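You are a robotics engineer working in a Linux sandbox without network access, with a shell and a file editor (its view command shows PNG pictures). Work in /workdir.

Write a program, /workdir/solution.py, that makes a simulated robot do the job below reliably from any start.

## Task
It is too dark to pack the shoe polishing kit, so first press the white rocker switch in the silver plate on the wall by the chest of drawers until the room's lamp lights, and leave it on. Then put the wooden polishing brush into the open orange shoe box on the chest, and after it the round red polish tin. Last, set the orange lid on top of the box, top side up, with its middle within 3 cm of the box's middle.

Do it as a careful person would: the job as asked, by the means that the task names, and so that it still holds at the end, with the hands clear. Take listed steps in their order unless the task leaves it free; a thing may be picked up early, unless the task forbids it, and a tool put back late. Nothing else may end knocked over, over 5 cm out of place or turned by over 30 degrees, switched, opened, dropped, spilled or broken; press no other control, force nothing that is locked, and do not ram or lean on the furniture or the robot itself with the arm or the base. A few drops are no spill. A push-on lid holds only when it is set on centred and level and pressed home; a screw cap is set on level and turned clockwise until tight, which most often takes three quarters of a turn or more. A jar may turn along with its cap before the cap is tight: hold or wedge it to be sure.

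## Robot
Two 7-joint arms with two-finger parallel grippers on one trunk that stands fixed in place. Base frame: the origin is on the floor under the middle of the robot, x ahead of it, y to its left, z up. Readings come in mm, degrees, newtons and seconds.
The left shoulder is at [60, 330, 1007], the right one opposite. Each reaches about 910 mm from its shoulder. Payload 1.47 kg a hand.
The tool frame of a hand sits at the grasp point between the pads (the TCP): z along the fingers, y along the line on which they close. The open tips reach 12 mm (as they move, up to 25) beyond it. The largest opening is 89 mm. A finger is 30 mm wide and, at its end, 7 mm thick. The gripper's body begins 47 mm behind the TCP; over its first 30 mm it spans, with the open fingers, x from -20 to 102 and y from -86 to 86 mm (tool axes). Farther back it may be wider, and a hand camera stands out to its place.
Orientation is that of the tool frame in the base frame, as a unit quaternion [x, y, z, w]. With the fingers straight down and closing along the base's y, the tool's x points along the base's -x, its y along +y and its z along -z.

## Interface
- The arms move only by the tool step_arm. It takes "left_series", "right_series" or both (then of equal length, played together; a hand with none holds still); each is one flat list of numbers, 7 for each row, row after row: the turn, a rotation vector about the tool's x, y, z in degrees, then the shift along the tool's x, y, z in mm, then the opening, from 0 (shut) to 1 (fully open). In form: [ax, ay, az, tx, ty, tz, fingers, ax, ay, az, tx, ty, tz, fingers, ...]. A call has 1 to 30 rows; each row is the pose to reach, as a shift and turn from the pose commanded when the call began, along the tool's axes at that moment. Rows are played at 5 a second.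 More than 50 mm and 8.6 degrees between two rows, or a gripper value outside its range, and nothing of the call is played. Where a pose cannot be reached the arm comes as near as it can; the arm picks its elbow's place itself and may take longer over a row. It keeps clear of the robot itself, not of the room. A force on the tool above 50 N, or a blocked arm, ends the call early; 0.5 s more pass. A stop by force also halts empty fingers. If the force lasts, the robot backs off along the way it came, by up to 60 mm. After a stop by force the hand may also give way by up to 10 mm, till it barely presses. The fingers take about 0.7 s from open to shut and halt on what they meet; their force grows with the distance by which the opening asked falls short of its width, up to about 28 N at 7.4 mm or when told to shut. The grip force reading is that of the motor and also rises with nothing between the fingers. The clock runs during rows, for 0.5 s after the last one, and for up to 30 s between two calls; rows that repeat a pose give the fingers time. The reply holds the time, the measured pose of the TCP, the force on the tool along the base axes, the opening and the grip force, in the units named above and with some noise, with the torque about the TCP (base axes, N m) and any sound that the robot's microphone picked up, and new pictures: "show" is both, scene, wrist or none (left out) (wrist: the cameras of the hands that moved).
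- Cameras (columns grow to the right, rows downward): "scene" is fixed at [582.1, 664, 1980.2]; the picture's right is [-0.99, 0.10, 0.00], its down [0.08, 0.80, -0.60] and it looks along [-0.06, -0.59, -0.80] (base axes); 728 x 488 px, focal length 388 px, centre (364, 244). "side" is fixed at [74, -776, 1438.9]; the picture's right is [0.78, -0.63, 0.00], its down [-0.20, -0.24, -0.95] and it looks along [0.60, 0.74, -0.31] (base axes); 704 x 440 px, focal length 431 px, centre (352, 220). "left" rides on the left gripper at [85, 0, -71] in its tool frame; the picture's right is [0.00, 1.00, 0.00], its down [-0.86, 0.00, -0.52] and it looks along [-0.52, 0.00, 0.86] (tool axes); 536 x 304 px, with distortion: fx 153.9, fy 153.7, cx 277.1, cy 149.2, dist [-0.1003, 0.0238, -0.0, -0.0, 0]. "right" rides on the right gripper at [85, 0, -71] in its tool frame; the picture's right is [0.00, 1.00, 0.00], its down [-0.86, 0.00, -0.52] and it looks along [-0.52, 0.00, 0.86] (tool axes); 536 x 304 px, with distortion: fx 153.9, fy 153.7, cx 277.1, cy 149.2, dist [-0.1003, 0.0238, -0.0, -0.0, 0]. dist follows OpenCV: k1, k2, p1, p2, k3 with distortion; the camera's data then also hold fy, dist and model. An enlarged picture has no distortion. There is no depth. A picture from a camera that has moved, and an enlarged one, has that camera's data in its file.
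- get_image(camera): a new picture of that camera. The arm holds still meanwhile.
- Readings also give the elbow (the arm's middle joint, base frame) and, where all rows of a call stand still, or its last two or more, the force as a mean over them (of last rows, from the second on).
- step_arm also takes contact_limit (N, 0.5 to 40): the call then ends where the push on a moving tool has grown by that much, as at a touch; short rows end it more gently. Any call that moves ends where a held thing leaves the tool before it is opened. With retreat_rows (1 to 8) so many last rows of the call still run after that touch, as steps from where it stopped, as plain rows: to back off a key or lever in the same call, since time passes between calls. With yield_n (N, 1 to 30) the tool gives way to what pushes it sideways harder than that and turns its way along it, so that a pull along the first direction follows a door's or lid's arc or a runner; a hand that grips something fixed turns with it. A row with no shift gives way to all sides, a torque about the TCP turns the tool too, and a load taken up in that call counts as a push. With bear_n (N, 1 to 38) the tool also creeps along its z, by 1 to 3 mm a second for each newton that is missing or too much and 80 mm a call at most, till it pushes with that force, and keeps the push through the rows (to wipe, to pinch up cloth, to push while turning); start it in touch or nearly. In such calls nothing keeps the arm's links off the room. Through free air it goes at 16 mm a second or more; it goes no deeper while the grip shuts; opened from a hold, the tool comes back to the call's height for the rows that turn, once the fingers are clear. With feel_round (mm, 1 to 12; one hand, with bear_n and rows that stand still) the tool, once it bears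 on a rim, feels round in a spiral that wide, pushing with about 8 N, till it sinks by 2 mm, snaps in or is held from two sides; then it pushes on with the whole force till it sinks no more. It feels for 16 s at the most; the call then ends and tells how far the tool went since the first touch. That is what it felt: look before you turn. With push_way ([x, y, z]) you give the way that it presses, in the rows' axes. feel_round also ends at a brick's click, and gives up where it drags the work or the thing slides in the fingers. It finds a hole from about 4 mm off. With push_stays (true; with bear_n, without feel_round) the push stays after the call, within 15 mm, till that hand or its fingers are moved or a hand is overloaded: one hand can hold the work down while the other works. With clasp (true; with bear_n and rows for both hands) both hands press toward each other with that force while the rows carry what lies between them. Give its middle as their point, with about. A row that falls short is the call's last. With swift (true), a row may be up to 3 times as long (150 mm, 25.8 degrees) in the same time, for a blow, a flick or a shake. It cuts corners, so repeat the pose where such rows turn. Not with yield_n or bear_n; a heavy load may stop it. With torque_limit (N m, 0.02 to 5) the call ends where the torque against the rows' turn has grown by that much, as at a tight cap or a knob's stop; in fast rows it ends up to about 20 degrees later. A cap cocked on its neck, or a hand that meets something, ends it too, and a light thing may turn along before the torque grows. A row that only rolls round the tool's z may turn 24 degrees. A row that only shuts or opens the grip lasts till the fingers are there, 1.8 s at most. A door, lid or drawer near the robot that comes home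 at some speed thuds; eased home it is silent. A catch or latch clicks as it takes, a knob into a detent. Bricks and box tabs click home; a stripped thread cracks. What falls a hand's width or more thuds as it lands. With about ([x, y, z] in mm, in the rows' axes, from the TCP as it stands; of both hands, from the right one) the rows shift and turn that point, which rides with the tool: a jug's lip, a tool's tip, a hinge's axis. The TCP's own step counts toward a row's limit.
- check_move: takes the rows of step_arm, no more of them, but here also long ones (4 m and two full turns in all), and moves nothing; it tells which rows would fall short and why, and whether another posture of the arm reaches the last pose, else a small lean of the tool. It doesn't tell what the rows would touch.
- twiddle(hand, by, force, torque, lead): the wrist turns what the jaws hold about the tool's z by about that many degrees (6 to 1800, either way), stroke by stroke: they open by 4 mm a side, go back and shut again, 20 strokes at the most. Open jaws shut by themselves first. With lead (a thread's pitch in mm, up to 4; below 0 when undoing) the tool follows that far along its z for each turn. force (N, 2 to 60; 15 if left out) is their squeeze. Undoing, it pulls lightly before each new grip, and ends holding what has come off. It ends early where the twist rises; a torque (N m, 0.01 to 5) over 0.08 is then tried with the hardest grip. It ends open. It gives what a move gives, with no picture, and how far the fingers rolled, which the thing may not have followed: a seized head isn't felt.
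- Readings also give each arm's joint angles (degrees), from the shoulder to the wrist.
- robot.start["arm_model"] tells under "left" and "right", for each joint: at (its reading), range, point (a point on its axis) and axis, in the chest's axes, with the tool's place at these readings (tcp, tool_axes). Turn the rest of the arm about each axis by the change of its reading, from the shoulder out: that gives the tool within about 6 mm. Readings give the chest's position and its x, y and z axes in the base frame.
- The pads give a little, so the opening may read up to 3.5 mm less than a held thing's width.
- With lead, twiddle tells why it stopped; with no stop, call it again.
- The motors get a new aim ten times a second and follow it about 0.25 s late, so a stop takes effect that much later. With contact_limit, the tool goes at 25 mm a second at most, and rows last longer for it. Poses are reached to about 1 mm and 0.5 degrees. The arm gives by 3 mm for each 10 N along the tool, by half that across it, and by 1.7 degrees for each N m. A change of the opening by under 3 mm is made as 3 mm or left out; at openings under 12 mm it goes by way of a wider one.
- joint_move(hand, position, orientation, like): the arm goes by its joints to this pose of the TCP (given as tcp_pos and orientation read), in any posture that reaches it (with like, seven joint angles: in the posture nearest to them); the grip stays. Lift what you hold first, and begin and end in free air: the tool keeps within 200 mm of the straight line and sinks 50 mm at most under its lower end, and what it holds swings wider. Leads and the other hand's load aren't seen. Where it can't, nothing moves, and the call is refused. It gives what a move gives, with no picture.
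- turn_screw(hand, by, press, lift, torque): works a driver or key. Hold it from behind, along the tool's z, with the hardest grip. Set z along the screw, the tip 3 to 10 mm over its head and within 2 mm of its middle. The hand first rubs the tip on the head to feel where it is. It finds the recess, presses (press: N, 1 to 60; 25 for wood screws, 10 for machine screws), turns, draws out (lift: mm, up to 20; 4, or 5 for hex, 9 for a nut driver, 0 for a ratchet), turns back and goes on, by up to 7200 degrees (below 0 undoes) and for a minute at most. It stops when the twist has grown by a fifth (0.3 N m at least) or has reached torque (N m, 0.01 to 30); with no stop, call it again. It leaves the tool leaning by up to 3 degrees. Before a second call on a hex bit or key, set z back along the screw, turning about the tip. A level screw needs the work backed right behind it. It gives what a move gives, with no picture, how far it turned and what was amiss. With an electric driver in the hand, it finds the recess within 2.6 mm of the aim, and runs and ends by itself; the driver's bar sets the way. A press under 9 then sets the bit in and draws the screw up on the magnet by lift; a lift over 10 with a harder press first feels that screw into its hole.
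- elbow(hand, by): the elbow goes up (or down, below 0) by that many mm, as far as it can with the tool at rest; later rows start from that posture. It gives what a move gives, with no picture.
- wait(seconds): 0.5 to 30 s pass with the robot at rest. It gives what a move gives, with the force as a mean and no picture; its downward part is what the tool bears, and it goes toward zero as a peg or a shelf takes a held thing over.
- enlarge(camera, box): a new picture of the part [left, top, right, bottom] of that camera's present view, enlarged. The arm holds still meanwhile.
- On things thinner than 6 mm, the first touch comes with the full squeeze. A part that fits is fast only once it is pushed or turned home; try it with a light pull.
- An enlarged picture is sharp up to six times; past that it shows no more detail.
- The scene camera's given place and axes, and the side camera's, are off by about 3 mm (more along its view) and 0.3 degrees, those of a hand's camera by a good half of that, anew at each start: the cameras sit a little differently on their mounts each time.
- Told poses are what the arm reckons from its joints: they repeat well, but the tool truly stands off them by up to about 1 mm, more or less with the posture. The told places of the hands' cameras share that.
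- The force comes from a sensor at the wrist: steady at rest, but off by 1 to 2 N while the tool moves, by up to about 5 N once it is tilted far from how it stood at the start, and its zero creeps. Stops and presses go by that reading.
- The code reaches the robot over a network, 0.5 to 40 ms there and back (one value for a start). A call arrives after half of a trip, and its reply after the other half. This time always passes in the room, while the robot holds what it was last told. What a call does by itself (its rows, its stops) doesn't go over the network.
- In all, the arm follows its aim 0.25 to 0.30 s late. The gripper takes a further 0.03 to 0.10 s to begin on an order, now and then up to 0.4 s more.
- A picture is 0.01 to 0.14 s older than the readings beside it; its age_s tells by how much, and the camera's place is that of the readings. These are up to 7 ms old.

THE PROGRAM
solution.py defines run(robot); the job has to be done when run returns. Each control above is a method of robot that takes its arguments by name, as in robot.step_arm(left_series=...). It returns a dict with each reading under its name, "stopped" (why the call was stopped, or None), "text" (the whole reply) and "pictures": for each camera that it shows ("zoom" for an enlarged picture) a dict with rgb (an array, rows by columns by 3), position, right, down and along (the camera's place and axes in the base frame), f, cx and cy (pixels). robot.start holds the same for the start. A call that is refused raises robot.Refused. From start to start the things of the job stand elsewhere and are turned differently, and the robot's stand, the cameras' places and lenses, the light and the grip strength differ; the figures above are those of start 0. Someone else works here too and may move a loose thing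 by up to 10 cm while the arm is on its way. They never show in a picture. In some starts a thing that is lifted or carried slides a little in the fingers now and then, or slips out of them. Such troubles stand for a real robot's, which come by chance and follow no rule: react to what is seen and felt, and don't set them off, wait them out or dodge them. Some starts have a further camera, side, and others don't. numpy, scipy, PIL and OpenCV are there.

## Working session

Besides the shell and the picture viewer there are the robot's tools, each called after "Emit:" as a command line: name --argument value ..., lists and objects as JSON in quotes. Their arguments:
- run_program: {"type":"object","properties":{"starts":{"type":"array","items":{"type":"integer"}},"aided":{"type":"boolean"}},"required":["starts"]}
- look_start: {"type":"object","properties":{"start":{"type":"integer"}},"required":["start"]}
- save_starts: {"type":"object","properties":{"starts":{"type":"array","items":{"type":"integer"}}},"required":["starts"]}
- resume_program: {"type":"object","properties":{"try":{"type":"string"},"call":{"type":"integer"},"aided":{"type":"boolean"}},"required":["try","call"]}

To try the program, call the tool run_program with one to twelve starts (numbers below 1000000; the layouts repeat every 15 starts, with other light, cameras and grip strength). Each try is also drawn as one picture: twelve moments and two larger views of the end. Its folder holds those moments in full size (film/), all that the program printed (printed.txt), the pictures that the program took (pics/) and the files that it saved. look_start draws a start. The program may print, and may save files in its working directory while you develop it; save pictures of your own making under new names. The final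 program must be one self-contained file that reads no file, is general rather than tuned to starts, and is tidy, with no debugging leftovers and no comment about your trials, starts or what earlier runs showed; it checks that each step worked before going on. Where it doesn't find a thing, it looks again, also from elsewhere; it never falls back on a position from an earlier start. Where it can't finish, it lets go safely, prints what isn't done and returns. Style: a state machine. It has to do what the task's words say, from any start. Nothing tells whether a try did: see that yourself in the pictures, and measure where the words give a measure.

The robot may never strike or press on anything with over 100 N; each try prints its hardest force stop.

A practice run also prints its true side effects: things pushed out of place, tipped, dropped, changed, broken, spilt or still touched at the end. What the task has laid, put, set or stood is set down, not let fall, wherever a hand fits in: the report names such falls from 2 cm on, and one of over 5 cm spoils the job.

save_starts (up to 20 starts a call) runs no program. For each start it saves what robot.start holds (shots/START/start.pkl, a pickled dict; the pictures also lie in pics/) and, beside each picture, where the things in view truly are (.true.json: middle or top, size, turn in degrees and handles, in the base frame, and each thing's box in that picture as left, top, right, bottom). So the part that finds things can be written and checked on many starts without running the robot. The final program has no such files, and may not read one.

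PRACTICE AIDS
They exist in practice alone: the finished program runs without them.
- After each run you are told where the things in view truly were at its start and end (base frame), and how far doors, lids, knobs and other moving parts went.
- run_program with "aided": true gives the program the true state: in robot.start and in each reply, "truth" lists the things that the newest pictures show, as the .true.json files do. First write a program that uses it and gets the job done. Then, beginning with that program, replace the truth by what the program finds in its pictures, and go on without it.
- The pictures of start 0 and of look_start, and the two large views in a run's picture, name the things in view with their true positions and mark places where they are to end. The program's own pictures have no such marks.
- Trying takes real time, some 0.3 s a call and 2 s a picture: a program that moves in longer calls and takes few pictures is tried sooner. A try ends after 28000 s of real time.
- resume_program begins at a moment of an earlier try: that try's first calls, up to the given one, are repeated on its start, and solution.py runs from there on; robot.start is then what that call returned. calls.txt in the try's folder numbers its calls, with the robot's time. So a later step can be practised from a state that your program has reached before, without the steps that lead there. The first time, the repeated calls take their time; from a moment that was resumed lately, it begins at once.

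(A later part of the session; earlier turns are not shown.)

```bash
cd /workdir && ls && cat build.sh && wc -l src/*.py && cat src/a_head.py src/b_geo.py src/c_things.py
```

```text
__pycache__
build.sh
dev
m.png
m2.png
mm.py
mont.py
ov.py
pics
runs
shots
solution.py
src
src_v1
start0
util.py
v_box.png
v_box_z.png
v_brush_z.png
v_lid_z.png
v_over.png
v_sw1.png
v_sw1_z.png
v_sw2_z.png
v_tin_z.png
#!/bin/sh
# ./build.sh            final file
# ./build.sh dev [x.py] with logging, and an optional extra piece
cd /workdir/src; cat a_head.py b_geo.py c_things.py d_vision.py e_plan.py f_arms.py g_job.py > ../solution.py; cp ../solution.py ../dev/lib.py
if [ "$1" = dev ]; then cat z_dev.py >> ../solution.py; [ -n "$2" ] && cat ../dev/$2 >> ../solution.py; fi
python -m py_compile ../solution.py
   28 src/a_head.py
  167 src/b_geo.py
  141 src/c_things.py
  165 src/d_vision.py
  229 src/e_plan.py
  315 src/f_arms.py
  319 src/g_job.py
   89 src/z_dev.py
 1453 total
"""Switch on the lamp, pack the brush and the tin into the shoe box and close the box with its lid.

Lengths are in mm and angles in degrees, in the robot's base frame. The robot faces the wall.
"""
from collections import Counter
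from dataclasses import dataclass, field, replace
from functools import lru_cache
from itertools import product
from typing import Callable

import cv2
import numpy as np
from scipy.ndimage import gaussian_filter1d
from scipy.optimize import least_squares
from scipy.spatial.transform import Rotation

AHEAD, LEFT, UP = np.eye(3)
HANDS = ("right", "left")
SIDE = {"left": 1.0, "right": -1.0}
OTHER = {"left": "right", "right": "left"}
AMPLE_ROOM = 14.0
LEAST_ROOM = 4.0


class Setback(Exception):
    """A step did not work; the job goes on from a fresh look."""


# ---------------------------------------------------------------- geometry

def unit(vector):
    return np.asarray(vector, float) / np.linalg.norm(vector)


def wrap(angle, period=360):
    return (angle + period / 2) % period - period / 2


def turned(rotation_vector):
    return Rotation.from_rotvec(rotation_vector, degrees=True).as_matrix()


def azimuth(vector):
    return float(np.degrees(np.arctan2(vector[1], vector[0])))


def heading(angle):
    return np.array([np.cos(np.radians(angle)), np.sin(np.radians(angle)), 0.0])


def attitude(spin, swing_x=0.0, swing_y=0.0):
    """Tool axes: fingers down and camera ahead, then swung toward x and y, then spun about the vertical."""
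    return turned(spin * UP) @ turned([swing_y, -swing_x, 0]) @ np.diag([1.0, -1.0, -1.0])


def attitude_angles(axes):
    """The inverse of `attitude`."""
    fingers = axes[:, 2]
    level = max(np.hypot(*fingers[:2]), 1e-9)
    swing = fingers * [1, 1, 0] / level * np.degrees(np.arctan2(level, -fingers[2]))
    spin = azimuth(turned([-swing[1], swing[0], 0]) @ axes[:, 0])
    return np.array([spin, *(swing @ turned(spin * UP))[:2]])


@dataclass(frozen=True, eq=False)
class Pose:
    at: np.ndarray
    axes: np.ndarray = field(default_factory=lambda: np.eye(3))

    @classmethod
    def level(cls, x, y, z, yaw=0.0):
        return cls(np.array([x, y, z], float), turned(yaw * UP))

    @property
    def yaw(self):
        return azimuth(self.axes[:, 0])

    def place(self, points):
        return np.asarray(points) @ self.axes.T + self.at

    def local(self, points):
        return (points - self.at) @ self.axes

    def inverse(self):
        return Pose(-self.at @ self.axes, self.axes.T)

    def shifted(self, shift):
        return Pose(self.at + shift, self.axes)

    def at_height(self, z):
        return self.shifted((z - self.at[2]) * UP)

    def is_near(self, other, distance, angle):
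        miss = self.inverse() @ other
        return np.linalg.norm(miss.at) < distance and np.trace(miss.axes) > 1 + 2 * np.cos(np.radians(angle))

    def __matmul__(self, other):
        return Pose(self.place(other.at), self.axes @ other.axes)


@dataclass(frozen=True, eq=False)
class Block:
    """A cuboid whose edges along its own z are rounded by `radius`."""
    pose: Pose
    size: np.ndarray
    radius: float = 0.0

    @classmethod
    def between(cls, *spans):
        spans = np.array(spans, float)
        return cls(Pose(spans.mean(1)), np.abs(spans[:, 1] - spans[:, 0]))

    @property
    def at(self):
        return self.pose.at

    @property
    def top(self):
        return self.at[2] + self.size[2] / 2

    @property
    def bottom(self):
        return self.at[2] - self.size[2] / 2

    @property
    def corners(self):
        """The corners of the top face."""
        return self.pose.place(self.size / 2 * list(product((1, -1), (1, -1), [1])))

    def moved(self, motion):
        return replace(self, pose=motion @ self.pose)

    def shifted(self, shift):
        return replace(self, pose=self.pose.shifted(shift))

    def widened(self, margin):
        return replace(self, size=self.size + [2 * margin, 2 * margin, 0])

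    def distance_from_above(self, points):
        beyond = np.abs(self.pose.local(points)[..., :2]) - self.size[:2] / 2 + self.radius
        x, y = beyond[..., 0], beyond[..., 1]
        return np.hypot(np.maximum(x, 0), np.maximum(y, 0)) + np.minimum(np.maximum(x, y), 0) - self.radius

    def distance(self, points):
        aside = self.distance_from_above(points)
        over = np.abs((points - self.at) @ self.pose.axes[:, 2]) - self.size[2] / 2
        return np.hypot(np.maximum(aside, 0), np.maximum(over, 0)) + np.minimum(np.maximum(aside, over), 0)

    def hides(self, eye, points):
        start = self.pose.local(eye)
        run = self.pose.local(points) - start
        run[np.abs(run) < 1e-6] = 1e-6
        one, other = (-self.size / 2 - start) / run, (self.size / 2 - start) / run
        return np.maximum(np.minimum(one, other).max(-1), 0) < np.minimum(np.maximum(one, other).min(-1), 1)

    def outline(self, step):
        """Points round the top face, with their outward normals."""
        half = self.size[:2] / 2 - self.radius
        points, normals = [], []
        for quarter in range(4):
            out, along = heading(90 * quarter), heading(90 * quarter + 90)
            depth, extent = half[quarter % 2], half[1 - quarter % 2]
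            for offset in np.linspace(-extent, extent, int(np.ceil(2 * extent / step)) + 1):
                points.append(out * (depth + self.radius) + along * offset)
                normals.append(out)
            for angle in np.linspace(0, 90, int(1.6 * self.radius / step) + 2)[1:-1]:
                normals.append(heading(90 * quarter + angle))
                points.append(out * depth + along * extent + normals[-1] * self.radius)
        return self.pose.place(points + UP * self.size[2] / 2), np.array(normals) @ self.pose.axes.T

    def frame_points(self, step=34):
        """Points along all edges, to stand for the block in tests of clearance."""
        ring = self.outline(step)[0]
        corners = self.corners if self.radius == 0 else ring
        down = -self.pose.axes[:, 2] * self.size[2]
        shares = np.linspace(0, 1, int(np.ceil(self.size[2] / step)) + 1)[1:-1]
        points = np.vstack([ring, ring + down] + [corners + share * down for share in shares])
        return np.unique(points.round(3), axis=0)


def clearances(points, shifts, blocks):
    """For each level shift of the points, their least distance from upright blocks, up to AMPLE_ROOM."""
    least = np.full(len(shifts), AMPLE_ROOM)
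    spread = np.linalg.norm(shifts, axis=1).max()
    for block in blocks:
        near = points[(points[:, 2] < block.top + AMPLE_ROOM) & (block.distance(points) < spread + AMPLE_ROOM)]
        if len(near):
            least = np.minimum(least, block.distance(near + shifts[:, None]).min(1))
    return least


def clearance(points, blocks):
    return float(clearances(points, np.zeros((1, 3)), blocks)[0])


# ---------------------------------------------------------------- the things and the gripper

def ramp(values, zero, one):
    return np.clip((values - zero) / (one - zero), 0, 1)


def orange(warmth, yellowness, _lightness):
    return ramp(yellowness, 0.4, 0.65) * ramp(warmth, 0.25, 0.45)


def tan(warmth, yellowness, _lightness):
    return ramp(yellowness - 0.55 * warmth, 0.0, 0.09) * ramp(warmth, 0.05, 0.12) * ramp(warmth, 0.42, 0.3)


def red(warmth, yellowness, _lightness):
    return ramp(warmth - yellowness, 0.3, 0.55)


def brown(warmth, yellowness, _lightness):
    return ramp(warmth, 0.08, 0.18) * ramp(warmth, 0.55, 0.4) * ramp(yellowness - 0.55 * warmth, 0.06, -0.01)


def lighter_than_around(_warmth, _yellowness, lightness):
    return ramp(lightness - cv2.blur(lightness, (21, 21)), -0.08, 0.08)


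@dataclass(frozen=True)
class Kind:
    """What a thing looks like. Its colour reaches `skirt` down its sides; an open thing has a `rim`.

    A sighting counts from a quality of `least_quality` on.
    """
    name: str
    size: tuple
    radius: float
    colour: Callable
    skirt: float
    rim: float = 0.0
    least_quality: float = 0.27

    def block(self, x, y, top, yaw):
        return Block(Pose.level(x, y, top - self.size[2] / 2, yaw), np.array(self.size, float), self.radius)


BRUSH = Kind("brush", (150, 46, 37), 6, tan, skirt=16)
TIN = Kind("tin", (74, 74, 22), 37, red, skirt=9)
LID = Kind("lid", (319, 199, 36), 0, orange, skirt=36)
BOX = Kind("box", (311, 191, 116), 0, tan, skirt=0, rim=3)
CHEST = Kind("chest", (413, 690, 860), 0, brown, skirt=0, least_quality=0.15)
BRUSH_ON_CARD = replace(BRUSH, colour=lighter_than_around, skirt=0, least_quality=0.42)
BOX_FROM_OUTSIDE = replace(BOX, colour=orange, skirt=BOX.size[2], rim=0)
CARD = 3.0
SEATED_RISE = 5.0
LID_SWEEP = 202.0
PLATE_SIZE = (84, 84)
ROCKER_SIZE = (44, 58)
LEAST_ROCKER_SCORE = 0.035

FULL_OPENING = 88.8
PINCH_OPENING = 66
CAMERA_MOUNT = Pose(np.array([85.0, 0.0, -71.0]), turned([0, -31.1, 0]) @ turned(90 * UP))


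def fingertip(width):
    """How far the fingertips reach beyond the TCP at an opening."""
    return float(np.interp(width, [0, 30, 46, 58, 74, 89], [24.4, 24.8, 23.2, 21.3, 17.4, 12.0]))


def gripper_blocks(width):
    """The hand and the wrist in the tool frame."""
    tip = fingertip(width)
    knuckle_out, knuckle_back = (np.interp(width, [0, 58, 89], run) for run in ([51, 76, 86], [-37, -53, -67]))
    blocks = [Block.between((-22, 29), (-51, 51), (-100, -47)),
              Block.between((-38, 38), (-55, 55), (-175, -100)),
              Block.between((-57, -33), (-17, 17), (-118, -80)),
              Block.between((29, 73), (-15, 15), (-110, -80)),
              Block.between((73, 111), (-20, 20), (-97, -65)),
              replace(Block.between((-48, 48), (-48, 48), (-295, -175)), radius=48)]
    for side in (1, -1):
        pad = side * width / 2
        blocks += [Block.between((-16, 16), (pad, pad + side * 7), (tip - 11, tip)),
                   Block.between((-16, 16), (pad, pad + side * 13), (tip - 40, tip - 11)),
                   Block.between((-16, 16), (pad, pad + side * 27), (tip - 58, tip - 36)),
                   Block.between((-8, 8), (pad, pad + side * 34), (tip - 68, tip - 53)),
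                   Block.between((-8, 8), (pad, side * knuckle_out), (knuckle_back - 12, knuckle_back + 7))]
    return blocks


@lru_cache(maxsize=None)
def gripper_points(width):
    return np.vstack([block.frame_points() for block in gripper_blocks(width)])


def box_walls(box, thickness):
    """The box's four walls, as thick as wanted outward from their inner faces."""
    length, width = box.size[:2] / 2 - CARD
    height = box.size[2] / 2
    walls = []
    for side in (1, -1):
        walls += [Block.between((side * length, side * (length + thickness)),
                                (-width - thickness, width + thickness), (-height, height)),
                  Block.between((-length, length), (side * width, side * (width + thickness)), (-height, height))]
    return [wall.moved(box.pose) for wall in walls]


@dataclass
class Room:
    """What has been seen of the room so far."""
    wall: float = 5000.0
    things: dict = field(default_factory=dict)

    @property
    def table(self):
        return self.things[CHEST].top if CHEST in self.things else float(CHEST.size[2])

    @property
    def chest_end(self):
        """The y of the chest's left end, beyond which a bench stands at the wall."""
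        return self.things[CHEST].at[1] + CHEST.size[1] / 2

    def wall_gap(self, block):
        return self.wall - block.corners[:, 0].max()

    def in_box(self, block):
        box = self.things[BOX]
        return box.distance_from_above(block.at) < 0 and block.bottom < box.top - 10

    def obstacles(self, without=(), from_inside=False):
        """What a hand has to stay clear of. Work inside the box treats all beyond its walls as solid."""
        blocks = [Block.between((self.wall, self.wall + 500), (-2000, 2000), (0, 2500))]
        for kind, block in self.things.items():
            if kind is CHEST:
                backrest = Block.between((self.wall - 148, self.wall), (self.chest_end + 105, 2000), (0, 925))
                blocks += [block.shifted(-10 * UP), backrest]
            elif kind is BOX and from_inside:
                blocks += box_walls(block, 80)
            elif kind not in without:
                blocks.append(block)
        return blocks
```

```bash
cd /workdir && cat src/d_vision.py
```

```text
# ---------------------------------------------------------------- vision

class Picture:
    """A calibrated picture, read at points of the room. `blinds` are the robot's parts in its view."""

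    def __init__(self, data, blinds=(), cast=None):
        self.eye = np.array(data["position"], float)
        self.axes = np.column_stack([data["right"], data["down"], data["along"]])
        self.focal = np.array([data["f"], data.get("fy", data["f"])])
        self.centre = np.array([data["cx"], data["cy"]]) - 0.5
        self.distortion = data.get("dist", (0.0, 0.0))
        self.rgb = cv2.GaussianBlur(np.asarray(data["rgb"], np.float32), (0, 0), 0.8) + 6
        self.extent = np.array(self.rgb.shape[1::-1])
        self.blinds = list(blinds)
        self.cast = self._gripper_cast() if cast is None else cast

    def _gripper_cast(self):
        """The colour cast, from the grey body of the gripper at the foot of a hand camera's picture."""
        column = int(self.centre[0])
        return -np.diff(np.log(np.median(self.rgb[-20:, column - 60:column + 60], axis=(0, 1))))

    def pixels(self, points):
        """Where points fall in the picture, and whether they fall within it."""
        local = (points - self.eye) @ self.axes
        plane = local[..., :2] / np.maximum(local[..., 2:], 1e-3)
        square = np.minimum((plane ** 2).sum(-1, keepdims=True), 9)
        pixels = self.centre + self.focal * plane * (
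            1 + self.distortion[0] * square + self.distortion[1] * square ** 2)
        return pixels, ((pixels >= 1) & (pixels <= self.extent - 2)).all(-1)

    def read(self, points, blinds=()):
        """The colours at a grid of points, and which of the points are in view."""
        pixels, seen = self.pixels(points)
        for block in self.blinds + list(blinds):
            seen[seen] = ~block.hides(self.eye, points[seen])
        pixels = np.clip(pixels, 0, self.extent).astype(np.float32)
        return cv2.remap(self.rgb, pixels, None, cv2.INTER_LINEAR, borderMode=cv2.BORDER_REPLICATE), seen

    def likeness(self, kind, colours):
        """How well colours suit a kind of thing, from 0 to 1."""
        logs = np.log(colours)
        chroma = -np.diff(logs) - self.cast
        return kind.colour(chroma[..., 0], chroma[..., 1], logs[..., 0])


def level_grid(low, high, z, step):
    x, y = np.meshgrid(np.arange(low[0], high[0], step), np.arange(low[1], high[1], step), indexing="ij")
    return np.dstack([x, y, np.full_like(x, z)])


def correlate(image, kernel):
    return cv2.filter2D(image.astype(np.float32), -1, kernel.astype(np.float32), borderType=cv2.BORDER_CONSTANT)


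def search(picture, kind, top, area, blinds):
    """The best match within `area` of a patch of the thing's colour and shape, and its score up to 1."""
    step = max(3.0, min(kind.size[:2]) / 35)
    band = 12 + 2 * step
    reach = step * np.ceil((np.hypot(*kind.size[:2]) / 2 + band) / step)
    half = np.abs(area.pose.axes[:2, :2]) @ area.size[:2] / 2 + reach
    grid = level_grid(area.at[:2] - half, area.at[:2] + half, top, step)
    colours, seen = picture.read(grid, blinds)
    evidence = (2 * picture.likeness(kind, colours) - 1) * seen
    allowed = area.distance_from_above(grid) < 0
    offsets = level_grid((-reach, -reach), (reach + step / 2, reach + step / 2), top, step)
    best_score, best = -1.0, None
    for yaw in [0] if 2 * kind.radius == kind.size[0] else range(-90, 90, 5):
        distance = kind.block(0, 0, top, yaw).distance_from_above(offsets) + kind.rim
        inside, around = distance < 0, (distance > 0) & (distance < band)
        margin = inside & (distance > -band)
        kernel = (inside / inside.sum() + margin / margin.sum() - 2 * around / around.sum()) / 4
        score = np.where(allowed, correlate(evidence, kernel), -1)
        peak = np.unravel_index(score.argmax(), score.shape)
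        if score[peak] > best_score:
            best_score, best = float(score[peak]), kind.block(*grid[peak], yaw)
    return best, best_score


def edge_points(picture, kind, block, span, blinds):
    """The thing's edges up to `span` from its outline, their depth under its top, and the number tried."""
    points, normals = block.outline(max(3.0, block.size[1] / 25))
    drop = kind.skirt * (((picture.eye - points) * normals).sum(-1) > 0)
    points = points - kind.rim / 2 * normals - drop[:, None] * UP
    distance = np.linalg.norm(block.at + UP * block.size[2] / 2 - picture.eye)
    step = max(0.3, 0.5 * distance / picture.focal[0])
    offsets = np.arange(-span - 5 * step, span + 5 * step, step)
    colours, seen = picture.read(points[:, None] + offsets[:, None] * normals[:, None], blinds)

    likeness = gaussian_filter1d(picture.likeness(kind, colours), 1.5, axis=1)
    fall = np.pad(likeness[:, :-8] - likeness[:, 8:], ((0, 0), (4, 4)))
    if kind.rim:
        sharpness = -gaussian_filter1d(colours[..., 0] - colours[..., 1], 1.5, axis=1, order=2)
    else:
        sharpness = np.linalg.norm(gaussian_filter1d(colours, 1.0, axis=1, order=1), axis=-1)
    peak = (sharpness * ramp(fall, 0.1, 0.5) * (1 - 0.3 * np.abs(offsets) / span)).argmax(1)
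    rows = np.arange(len(points))
    near = np.abs(np.arange(len(offsets)) - peak[:, None]) <= 3
    weight = np.maximum(sharpness - 0.6 * sharpness[rows, peak][:, None], 0) * near + 1e-9
    found = points + normals * ((weight * offsets).sum(1) / weight.sum(1))[:, None]
    tried = seen.all(1)
    good = tried & (fall[rows, peak] > 0.2)
    return found[good], drop[good], int(tried.sum())


def refine(pictures, kind, block, blinds, free_height=False, spans=(16, 8, 5)):
    """Fit a thing's outline to its edges. Gives the block and the share of the visible outline that agrees."""
    agreement = 0.0
    for span in spans:
        edges = [edge_points(picture, kind, block, span, blinds) for picture in pictures]
        points, drop = (np.concatenate([edge[part] for edge in edges]) for part in (0, 1))
        if len(points) < 12:
            return block, 0.0
        eyes = np.concatenate([np.tile(picture.eye, (len(edge[0]), 1)) for picture, edge in zip(pictures, edges)])
        rays = (points - eyes) / (points - eyes)[:, 2:]
        start = np.array([*block.at[:2], block.top, block.pose.yaw])
        stiffness = np.array([0.02, 0.02, 0.02 if free_height else 100, 0.02])

        def misfit(change):
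            values = start + change
            hits = eyes + rays * (values[2] - drop - eyes[:, 2])[:, None]
            return np.r_[kind.block(*values).distance_from_above(hits) + kind.rim / 2, stiffness * change]

        fit = least_squares(misfit, np.zeros(4), loss="cauchy", f_scale=span / 5)
        block = kind.block(*(start + fit.x))
        agreement = (np.abs(fit.fun[:-4]) < 3).sum() / sum(edge[2] for edge in edges)
    return block, float(agreement)


def rocker_scores(picture, grid, step):
    """For each point of a grid on the wall, the contrast of a plate and a rocker on a plain ground there."""
    colours, seen = picture.read(grid)
    brightness = cv2.GaussianBlur(np.log(colours.mean(-1)), (0, 0), 1.0)
    hidden = cv2.dilate((~seen).astype(np.float32), np.ones((5, 5), np.uint8))
    logs, busy = [], 0.02 * hidden
    for axis in (0, 1):
        along = 1 if axis == 0 else -1
        slope = np.abs(cv2.blur(np.gradient(brightness, axis=axis), (5, 1)[::along])) * (1 - hidden)
        busy = busy + slope
        for size in (PLATE_SIZE, ROCKER_SIZE):
            lines = np.log(cv2.blur(slope, (int(0.4 * size[1 - axis] / step) * 2 + 1, 1)[::along]) + 1e-4)
            logs += [np.roll(lines, side * round(size[axis] / 2 / step), axis) for side in (1, -1)]
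    inner, outer = (int(half / step) * 2 + 1 for half in (54, 70))
    around = cv2.blur(busy, (outer, outer)) * outer ** 2 - cv2.blur(busy, (inner, inner)) * inner ** 2
    return np.exp(np.mean(logs, axis=0)) - around / (outer ** 2 - inner ** 2)


def find_rocker(pictures, windows):
    """The rocker's middle and its score. Each window is the wall's x with the least and the greatest (y, z)."""
    best_score, best = -np.inf, None
    for x, low, high in windows:
        step = float(np.clip(min((x - picture.eye[0]) / picture.focal[0] for picture in pictures), 0.7, 3.0))
        grid = np.roll(level_grid(low, high, x, step), 1, axis=-1)
        score = np.mean([rocker_scores(picture, grid, step) for picture in pictures], axis=0)
        peak = np.unravel_index(score.argmax(), score.shape)
        if score[peak] > best_score:
            best_score, best = float(score[peak]), grid[peak]
    return best, best_score


def windows_along(eye, point, shifts):
    """Small windows for `find_rocker` along a line of sight."""
    middles = [point + (point - eye) * shift / (point - eye)[0] for shift in shifts]
    return [(middle[0], middle[1:] - 95, middle[1:] + 95) for middle in middles]
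```

```bash
cd /workdir && cat src/e_plan.py
```

```text
# ---------------------------------------------------------------- planning

def shoulder(hand):
    return np.array([60.0, 330.0 * SIDE[hand], 1007.0])


def arm_azimuth(hand, pose):
    return azimuth(pose.place([0, 0, -247]) - shoulder(hand))


def twist(hand, pose):
    """About how far the last joint is turned from its middle."""
    return wrap(attitude_angles(pose.axes)[0] - arm_azimuth(hand, pose))


def ease(hand, pose):
    """How well a pose suits an arm: 0 at best, and minus infinity out of its reach."""
    wrist = pose.place([0, 0, -247]) - shoulder(hand)
    across = np.linalg.norm(np.cross(wrist, pose.axes[:, 2]))
    stretch = np.hypot(wrist @ pose.axes[:, 2], across - 76)
    turn = abs(twist(hand, pose))
    if not 215 < stretch < 636 or turn > 155:
        return -np.inf
    return -0.1 * (max(0, stretch - 600) + max(0, 260 - stretch) + max(0, turn - 110)) - 0.01 * turn


def worth(free):
    """The merit of a clearance: the first millimetres count most."""
    return free * (2 - free / AMPLE_ROOM)


@dataclass(frozen=True)
class Plan:
    """A pose for one hand with the opening that goes with it, and the pose from which it is approached."""
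    hand: str
    pose: Pose
    approach: Pose
    width: float
    merit: float


def best_first(plans):
    return sorted((plan for plan in plans if np.isfinite(plan.merit)), key=lambda plan: -plan.merit)


def over_rim(room, pose, bottom):
    """The pose raised until what has its foot at `bottom` passes over the box."""
    return pose.shifted((room.things[BOX].top + 25 - bottom) * UP)


def grasps(room, kind, hand, pitch):
    """Ways to take the brush or the tin across its width, with the tool pitched about its closing line."""
    thing = room.things[kind]
    obstacles = room.obstacles(without=[kind], from_inside=room.in_box(thing))
    pad = np.array([0, 0, fingertip(thing.size[1]) - 8])
    if kind is TIN:
        gap, choices = 4, product(range(0, 360, 15), (0, 7, -7), [0], [FULL_OPENING])
    else:
        spins = (thing.pose.yaw, thing.pose.yaw + 180)
        gap, choices = 8, product(spins, range(-21, 22, 7), range(-30, 31, 15), (72, 62))
    plans = []
    for spin, roll, slide, opening in choices:
        axes = attitude(spin) @ turned([roll, 0, 0]) @ turned([0, pitch, 0])
        height = thing.bottom + gap + np.abs(axes[2]) @ [16, thing.size[1] / 2 + 7, 8]
        pose = Pose(thing.pose.place([slide, 0, 0]) - axes @ pad, axes).at_height(height - axes[2] @ pad)
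        approach = over_rim(room, pose, thing.bottom)
        comfort = min(ease(hand, pose), ease(hand, approach))
        if np.isfinite(comfort):
            free = clearance(pose.place(gripper_points(opening)), obstacles)
            if free >= LEAST_ROOM:
                style = 0.2 * (opening - thing.size[1]) - 0.08 * abs(pitch) - 0.4 * abs(roll) - 0.12 * abs(slide)
                plans.append(Plan(hand, pose, approach, opening, worth(free) + comfort + style))
    return best_first(plans)


def berths(room, kind, hand, hold):
    """Ways to stand a thing on the box's floor; `hold` is the tool's pose in the thing's frame."""
    box = room.things[BOX]
    obstacles = room.obstacles(without=[kind], from_inside=True)
    opening = min(kind.size[1] + 12, FULL_OPENING)
    thing = kind.block(0, 0, kind.size[2] / 2, 0)
    points = np.vstack([hold.place(gripper_points(opening)), thing.frame_points()])
    spots = level_grid((-108, -45), (111, 46), 0, 9).reshape(-1, 3)
    shifts = spots @ box.pose.axes.T
    leaves_room = 0.05 * np.abs(spots[:, 0]) if kind is BRUSH else 0
    plans = []
    for yaw in range(0, 360, 10):
        middle = Pose.level(*box.at[:2], box.bottom + CARD + kind.size[2] / 2, box.pose.yaw + yaw)
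        if abs(twist(hand, middle @ hold)) > 165:
            continue
        free = clearances(middle.place(points), shifts, obstacles)
        merits = np.where(free >= LEAST_ROOM, free + leaves_room, -np.inf)
        for spot in np.argsort(-merits)[:min(12, np.isfinite(merits).sum())]:
            pose = (middle @ hold).shifted(shifts[spot])
            approach = over_rim(room, pose, box.bottom)
            plans.append(Plan(hand, pose, approach, opening,
                              merits[spot] + min(ease(hand, pose), ease(hand, approach))))
    return best_first(plans)


def packing_plans(room, kind, hand):
    """Grasps, ranked together with the best place in the box that each allows."""
    plans = []
    for pitch in range(-40, 41, 10):
        for grasp in grasps(room, kind, hand, pitch)[:1]:
            for berth in berths(room, kind, hand, room.things[kind].pose.inverse() @ grasp.pose)[:1]:
                plans.append(replace(grasp, merit=grasp.merit + berth.merit))
    return best_first(plans)


def back_off(pose, lid):
    """The pose drawn straight back until the fingers are off the lid."""
    tips = np.array([[16, 0, 25], [-16, 0, 25]])
    for distance in range(30, 200, 10):
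        away = pose.shifted(-distance * pose.axes[:, 2])
        if lid.distance_from_above(away.place(tips)).min() > 15:
            break
    return away


def pinches(room):
    """Ways to take the lid by an end that has free air under it, with one finger above and one below."""
    lid = room.things[LID]
    obstacles = room.obstacles()
    pad = level_grid((-15, 0), (16, 25), 0, 5).reshape(-1, 3)[:, [0, 2, 1]]
    points = gripper_points(PINCH_OPENING)
    plans = []
    for end, slant, aside, depth in product((1, -1), range(-60, 61, 10), range(-90, 91, 15), (-4, 2, 8, 14)):
        direction = lid.pose.yaw + 90 + 90 * end + slant
        axes = attitude(direction + 90, 0, -90)
        pose = Pose(lid.pose.place([end * (lid.size[0] / 2 - depth), aside, 0]) + 2 * UP, axes)
        cover = (lid.distance_from_above(pose.place(pad)) < 0).mean()
        approach = back_off(pose, lid)
        comfort = min(ease("left", pose), ease("left", approach))
        if cover >= 0.6 and np.isfinite(comfort):
            free = min(clearance(pose.place(points), obstacles), clearance(approach.place(points), obstacles))
            if free >= LEAST_ROOM + 2:
                plans.append(Plan("left", pose, approach, PINCH_OPENING, min(free, 11) + comfort + 12 * cover))
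    return best_first(plans)


def askew_places(room):
    """Places for the lid askew on the box's rim, the best for two hands to take it over coming first."""
    box = room.things[BOX]
    places = []
    for skew, nearer in product(range(25, 156, 5), range(0, 61, 15)):
        lid = LID.block(box.at[0] - nearer, box.at[1], box.top + LID.size[2], box.pose.yaw + skew)
        if room.wall - lid.at[0] > LID_SWEEP:
            places.append((lid, clasp(box, lid)[1] - 0.1 * abs(wrap(skew, 180)) - 0.04 * nearer))
    return sorted((place for place in places if np.isfinite(place[1])), key=lambda place: -place[1])


def rests(room, hold, places):
    """Ways to lay the pinched lid at the places, with the hand coming from the left."""
    obstacles = room.obstacles(without=[LID])
    points = gripper_points(PINCH_OPENING)
    plans = []
    for (lid, merit), flip in product(places, (0, 180)):
        pose = lid.pose @ Pose.level(0, 0, 0, flip) @ hold
        if pose.axes[1, 2] < 0 and len(plans) < 8:
            away = back_off(pose, lid)
            free = min(clearance(pose.place(points), obstacles), clearance(away.place(points), obstacles))
            if free >= LEAST_ROOM + 4:
                comfort = min(ease("left", pose), ease("left", away))
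                plans.append(Plan("left", pose, pose.shifted(22 * UP), PINCH_OPENING, free + comfort + merit))
    return best_first(plans)


def lid_plans(room):
    """Pinches, ranked together with the best rest on the box that each allows."""
    places = askew_places(room)
    plans, tried = [], set()
    for pinch in pinches(room):
        hold = room.things[LID].pose.inverse() @ pinch.pose
        manner = round(hold.yaw), round(hold.at[1])
        if manner not in tried:
            tried.add(manner)
            plans += [replace(pinch, merit=pinch.merit + rest.merit) for rest in rests(room, hold, places)[:1]]
    return best_first(plans)


def clasp(box, lid):
    """The poses of both hands against the lid's long sides, and how well they suit the turn onto the box."""
    skew = wrap(lid.pose.yaw - box.pose.yaw, 180)
    askew = Pose.level(*lid.at, wrap(box.pose.yaw, 180) + skew)
    square = Pose.level(*box.at[:2], lid.at[2], wrap(box.pose.yaw, 180))
    options = []
    for spin in (90, -90):
        holds = {hand: Pose(SIDE[hand] * (LID.size[1] / 2 + 16) * LEFT, attitude(spin)) for hand in HANDS}
        comfort = min(ease(hand, (frame @ holds[hand]).shifted(rise * UP))
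                      for hand in HANDS for frame, rise in ((askew, 25), (square, 25), (square, -31)))
        options.append(({hand: askew @ holds[hand] for hand in HANDS}, comfort))
    return max(options, key=lambda option: option[1])


def seating(box, start, sweep):
    """The lid's frames from `start` to square over the box, and from there down over its rim.

    The lid fits too closely to be set straight down. So one corner dips in `sweep` outside the box's corner, and
    is drawn back as far inside, which lines the box up with the lid. The sign of `sweep` picks the corner.
    """
    square = Pose.level(*box.at[:2], start.at[2] + 10, wrap(box.pose.yaw, 180))
    raised, skew = start.shifted(10 * UP), wrap(square.yaw - start.yaw)
    over = [start.shifted(rise * UP) for rise in (4, 8, 10)]
    over += [Pose(raised.at, turned(share * skew * UP) @ start.axes) for share in np.linspace(0.1, 1, 10)]
    over += [Pose(raised.at + share * (square.at - raised.at), square.axes) for share in np.linspace(1 / 8, 1, 8)]

    side = np.sign(sweep)
    corner = Pose(np.array([side * box.size[0] / 2, side * box.size[1] / 2, -LID.size[2] / 2]))
    #        row  outward  roll  pitch  sink
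    stages = [(0, 0.0, 0.0, 0.0, 0),
              (2, 1.0, 3.0, 2.0, 4),
              (5, 1.0, 3.0, 2.0, 16),
              (6, 1.0, 3.0, 2.0, 16),
              (12, -0.75, 3.0, 2.0, 16),
              (13, -0.75, 3.0, 2.0, 16),
              (18, -0.88, 3.0, 0.0, 17),
              (23, -1.0, 0.0, 0.0, 18),
              (25, -1.0, 0.0, 0.0, 24),
              (26, -1.0, 0.0, 0.0, 24)]
    rows, *courses = np.transpose(stages)
    down = []
    for row in range(1, int(rows[-1]) + 1):
        outward, roll, pitch, sink = (np.interp(row, rows, course) for course in courses)
        dip = Pose(np.array([outward * sweep, outward * sweep, -sink]), turned([-side * roll, side * pitch, 0]))
        down.append(square @ corner @ dip @ corner.inverse())
    return over + [square], down
```

```bash
cd /workdir && cat src/f_arms.py
```

```text
# ---------------------------------------------------------------- the arms

def rows_to(start, poses, width):
    """The flat list of rows that takes a tool from `start` through the poses."""
    rows, last = [], np.zeros(3)
    for pose in poses:
        step = start.inverse() @ pose
        turn = Rotation.from_matrix(step.axes).as_rotvec(degrees=True)
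        if np.linalg.norm(turn - last) > 180:
            turn = turn - 360 * unit(turn)
        rows += [*turn, *step.at, min(width / FULL_OPENING, 1)]
        last = turn
    return [float(value) for value in rows]


@dataclass(frozen=True)
class Load:
    """A thing in the fingers, with its block in the tool frame."""
    kind: Kind
    block: Block


class Arms:
    """Moves the hands clear of the room, and takes pictures with them."""

    def __init__(self, robot, room):
        self.robot = robot
        self.room = room
        self.readings = robot.start
        self.order = {hand: FULL_OPENING for hand in HANDS}
        self.loads = {}
        self.cast = {}

    def call(self, name, **arguments):
        reply = getattr(self.robot, name)(**arguments)
        if "left_tcp_pos" in reply:
            self.readings = reply
        return reply

    def pose(self, hand):
        return Pose(np.array(self.readings[hand + "_tcp_pos"], float),
                    Rotation.from_quat(self.readings[hand + "_orientation"]).as_matrix())

    def width(self, hand):
        return float(self.readings[hand + "_grip_width"])

    def force(self, hand):
        return np.array(self.readings[hand + "_force"], float)

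    def blocks(self, hand):
        """The hand where it stands, with what it holds."""
        blocks = gripper_blocks(self.width(hand)) + ([self.loads[hand].block] if hand in self.loads else [])
        return [block.moved(self.pose(hand)) for block in blocks]

    def hold(self, hand, kind):
        """Note that the hand holds the thing as both now stand."""
        self.loads[hand] = Load(kind, self.room.things[kind].moved(self.pose(hand).inverse()))

    def release(self, hand, width):
        load = self.loads.pop(hand)
        self.room.things[load.kind] = load.block.moved(self.pose(hand))
        self.grip(hand, width)

    def route(self, hand, goals, step=40.0, turn=7.5):
        """Poses at even steps from the present one through the goals, never winding the wrist past its ends."""
        here = self.pose(hand)
        angles = attitude_angles(here.axes)
        wound = arm_azimuth(hand, here) + SIDE[hand] * self.readings[hand + "_joint angles"][6]
        angles[0] = wound + wrap(angles[0] - wound)
        poses = []
        for goal in goals:
            change = attitude_angles(goal.axes) - angles
            change[0] = wrap(change[0])
            if abs(change[0]) > 25:
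                change[0] = arm_azimuth(hand, goal) + twist(hand, goal) - angles[0]
            count = int(max(np.linalg.norm(goal.at - here.at) / step,
                            (abs(change[0]) + np.linalg.norm(change[1:])) / turn)) + 1
            poses += [Pose(here.at + share * (goal.at - here.at), attitude(*(angles + share * change)))
                      for share in np.arange(1, count + 1) / count]
            here, angles = goal, angles + change
        return poses

    def reaches(self, hand, goals):
        poses = self.route(hand, goals, 100, 20)
        poses = poses[::-1][::len(poses) // 30 + 1][::-1]
        reply = self.call("check_move", **{hand + "_series": rows_to(self.pose(hand), poses, self.order[hand])})
        return "fall short" not in reply["text"]

    def play(self, paths, **options):
        """Run the hands through their poses; tell what stopped them, if anything did."""
        series = {hand + "_series": rows_to(self.pose(hand), poses, self.order[hand])
                  for hand, poses in paths.items()}
        stopped = self.call("step_arm", **series, **options)["stopped"]
        for hand, load in list(self.loads.items()):
            self.room.things[load.kind] = load.block.moved(self.pose(hand))
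            if self.width(hand) < 0.5 * min(load.kind.size[1:]):
                del self.loads[hand]
                raise Setback(f"the {load.kind.name} slipped out of the fingers")
        return stopped

    def follow(self, hand, poses, **options):
        return any(self.play({hand: poses[first:first + 30]}, **options) for first in range(0, len(poses), 30))

    def move(self, hand, goal, step=40.0, turn=7.5):
        """Go straight to a pose through free air."""
        for _ in range(2):
            if self.follow(hand, self.route(hand, [goal], step, turn)):
                raise Setback(f"the {hand} hand was stopped on its way")
            if self.pose(hand).is_near(goal, 3, 2):
                return
        raise Setback(f"the {hand} hand did not get to its place")

    def feel(self, hand, goal, limit, step=5.0):
        """Go slowly toward a pose until something is touched, and tell whether that happened."""
        return self.follow(hand, self.route(hand, [goal], step), contact_limit=limit)

    def settle(self, hand, goal, limit, step=5.0):
        """Feel on until the hand gets no farther, since a jolt can pass for a touch. Tell if it was held up."""
        for attempt in range(4):
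            before = self.pose(hand)
            if not self.feel(hand, goal, limit, step):
                return False
            if attempt and self.pose(hand).is_near(before, 2.5, 5):
                break
        return True

    def grip(self, hand, width):
        if width != self.order[hand]:
            self.order[hand] = width
            self.play({hand: [self.pose(hand)] * 2})

    def withdraw(self, hand):
        """Draw a hand gently out from among the things, to a height where it is free."""
        pose, level = self.pose(hand), self.room.table + 190
        if pose.at[2] < level:
            if pose.axes[2, 2] > -0.3 and hand not in self.loads:
                self.feel(hand, pose.shifted(-55 * pose.axes[:, 2]), 10)
            self.feel(hand, self.pose(hand).at_height(level), 10)
        elif self.room.wall - pose.at[0] < 130:
            self.feel(hand, pose.shifted(-100 * AHEAD), 10)

    def travel(self, hand, goal):
        """Go to a pose by the shortest of a few ways that is clear of the room and of the other hand."""
        start = self.pose(hand)
        if start.is_near(goal, 3, 2):
            return
        points = gripper_points(round(self.width(hand)))
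        if hand in self.loads:
            points = np.vstack([points, self.loads[hand].block.frame_points()])
        obstacles = self.room.obstacles(without=[load.kind for load in self.loads.values()])
        other_hand = self.blocks(OTHER[hand])

        def free(pose):
            placed = pose.place(points)
            apart = min(block.distance(placed).min() for block in other_hand)
            return min(clearance(placed, obstacles), apart - 20)

        needed = min(10.0, free(start) - 1, free(goal) - 1)
        level = max(start.at[2], goal.at[2])
        ways = [[goal]]
        for rise, back in ((0, 0), (60, 0), (0, 70), (60, 70), (120, 140)):
            x = min(start.at[0], goal.at[0]) - back if back else np.inf
            over = [pose.at_height(level + rise) for pose in (start, goal)]
            drawn = [pose.shifted(min(0, x - pose.at[0]) * AHEAD) for pose in over]
            stops = [start, over[0], *drawn, over[1], goal]
            ways.append([pose for before, pose in zip(stops, stops[1:]) if not pose.is_near(before, 1, 1)])
        for way in ways:
            if all(free(pose) >= needed for pose in self.route(hand, way, 20, 6)) and self.reaches(hand, way):
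                for pose in way:
                    self.move(hand, pose, *((30, 6) if hand in self.loads else (45, 8)))
                return
        raise Setback(f"the {hand} hand has no clear way")

    def clasped(self):
        """The frame of the lid between the two hands."""
        left, right = self.pose("left"), self.pose("right")
        across = left.at - right.at
        facing = sum(pose.axes[:, 0] * np.sign(pose.axes[:, 0] @ across) for pose in (left, right))
        return Pose.level(*(left.at + right.at) / 2, azimuth(facing) - 90)

    def carry(self, frames, **options):
        """Take the lid through the frames, with both hands pressing on it."""
        start = self.clasped()
        paths = {hand: [Pose(self.pose(hand).at + frame.at - start.at, frame.axes @ start.axes.T @ self.pose(hand).axes)
                        for frame in frames] for hand in HANDS}
        return self.play(paths, clasp=True, bear_n=6, about=self.pose("right").local(start.at).tolist(), **options)

    def picture(self, hand):
        own = gripper_blocks(self.width(hand))
        blinds = [block.moved(self.pose(hand)) for block in own[:1] + own[6:]] + self.blocks(OTHER[hand])
        picture = Picture(self.call("get_image", camera=hand)["pictures"][hand], blinds, self.cast.get(hand))
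        self.cast[hand] = picture.cast
        return picture

    def close_up(self, hand, picture, points):
        """An enlargement of the part of the hand's picture that shows the points, where that gains anything."""
        pixels = np.clip(picture.pixels(points)[0], 0, picture.extent)
        low, high = np.maximum(pixels.min(0) - 8, 0), np.minimum(pixels.max(0) + 8, picture.extent)
        if ((high - low) / picture.extent).max() > 0.8:
            return picture
        reply = self.call("enlarge", camera=hand, box=[int(value) for value in (*low, *high)])
        return Picture(reply["pictures"]["zoom"], picture.blinds, picture.cast)


# ---------------------------------------------------------------- looking

def camera_at(eye):
    """The tool's pose that has its camera at `eye`, looking straight down."""
    axes = attitude(0, 31.1)
    return Pose(np.array(eye, float) - axes @ CAMERA_MOUNT.at, axes)


@dataclass(frozen=True)
class Place:
    """Where a thing may be: its looks there, the area for its middle, the height of its top, what may hide it."""
    looks: Kind
    area: Block
    top: float
    blinds: tuple = ()


class Lookout:
    """Finds the things with the hands' cameras and notes them in the room."""

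    BESIDE_BOX, OVER_BOX, OVER_LID = -170, 0, 290

    def __init__(self, arms):
        self.arms = arms
        self.room = arms.room

    def post(self, aside, shift=(0, 0)):
        """Take a camera to its post, so far to the left of the box, and tell which hand has it."""
        room = self.room
        hand = "left" if aside > 0 else "right"
        y = aside + (room.things[BOX].at[1] if BOX in room.things else 50)
        goal = camera_at([room.wall - 320 + shift[0], y + shift[1], room.table + 440])
        if not self.arms.pose(hand).is_near(goal, 15, 2):
            self.arms.travel(hand, goal)
        self.arms.grip(hand, FULL_OPENING)
        return hand

    def places(self, kind):
        room = self.room
        rim = room.table + BOX.size[2]
        along_wall = Block.between((room.wall - 430, room.wall - 80), (-500, 700), (0, 1))
        box, lid = ([room.things[other]] if other in room.things else [] for other in (BOX, LID))
        if kind is BOX:
            return [Place(BOX, along_wall, rim)]
        if kind is LID:
            return [Place(LID, along_wall, room.table + LID.size[2], box)] + [
                Place(LID, along_wall, rim + rise) for rise in np.linspace(SEATED_RISE, LID.size[2], 3)]
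        if kind is CHEST:
            return [Place(CHEST, along_wall, room.table, box + lid)]
        floor = box[0].bottom + CARD
        return [Place(kind, room.things[CHEST], room.table + kind.size[2], box + lid),
                Place(kind, lid[0], lid[0].top + kind.size[2], box),
                Place(BRUSH_ON_CARD if kind is BRUSH else kind, box[0].widened(-20), floor + kind.size[2],
                      box_walls(box[0], CARD))]

    def sight(self, hand, kind, places):
        """The thing as seen from where the hand stands, or None."""
        picture = self.arms.picture(hand)
        matches = [(*search(picture, place.looks, place.top, place.area, place.blinds), place) for place in places]
        for block, score, place in sorted(matches, key=lambda match: -match[1])[:2]:
            if score > max(0.3, place.looks.least_quality):
                outline = block.widened(12).corners if kind is CHEST else block.widened(12).frame_points()
                close_up = self.arms.close_up(hand, picture, outline)
                block, agreement = refine([close_up], place.looks, block, place.blinds, kind in (BOX, LID))
                top = min((other.top for other in places), key=lambda height: abs(height - block.top))
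                if score * agreement > place.looks.least_quality and abs(top - block.top) < 20:
                    return kind.block(*block.at[:2], top, block.pose.yaw)
        return None

    def find(self, kind, first_post):
        """Look for a thing from one post after another."""
        posts = sorted((self.BESIDE_BOX, self.OVER_BOX, self.OVER_LID), key=lambda aside: abs(aside - first_post))
        for shift, aside in product(((0, 0), (-70, 60), (60, -60)), posts):
            block = self.sight(self.post(aside, shift), kind, self.places(kind))
            if block is not None:
                self.room.things[kind] = block
                return block
        raise Setback(f"the {kind.name} is not to be seen")

    def look_again(self, hand, kind, tolerance):
        """Tell whether a thing is still in its place, or None if it isn't seen. Two looks that agree are averaged."""
        before = self.room.things[kind]
        place = min(self.places(kind), key=lambda place: abs(place.top - before.top))
        nearby = Block(Pose(before.at), np.full(3, 260.0))
        now = self.sight(hand, kind, [replace(place, area=nearby, top=before.top)])
        if now is None:
            return None
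        shift, turn = now.at - before.at, 0 if kind is TIN else wrap(now.pose.yaw - before.pose.yaw, 180)
        in_place = np.linalg.norm(shift) + abs(np.radians(turn)) * now.size[0] / 2 < tolerance
        share = 0.5 if in_place else 1.0
        self.room.things[kind] = kind.block(*(before.at + share * shift)[:2], now.top, before.pose.yaw + share * turn)
        return in_place

    def has_moved(self, hand, kind, tolerance):
        """Look at a thing just before working on it, and tell whether it has left its place."""
        in_place = self.look_again(hand, kind, tolerance)
        if in_place is None:
            raise Setback(f"the {kind.name} is no longer to be seen where it was")
        return not in_place

    def measure_covered_box(self):
        """Measure the box under the lid by the foot of its sides, from ahead of its corner. Tell if that worked."""
        room = self.room
        box = room.things[BOX]
        self.arms.travel("right", camera_at([max(box.at[0] - 260, 230), box.at[1] - 260, room.table + 330]))
        picture = self.arms.close_up("right", self.arms.picture("right"), box.widened(40).frame_points())
        fitted, agreement = refine([picture], BOX_FROM_OUTSIDE, box, [room.things[LID].widened(3)],
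                                   spans=(30, 16, 8, 5))
        return fitted, agreement
```

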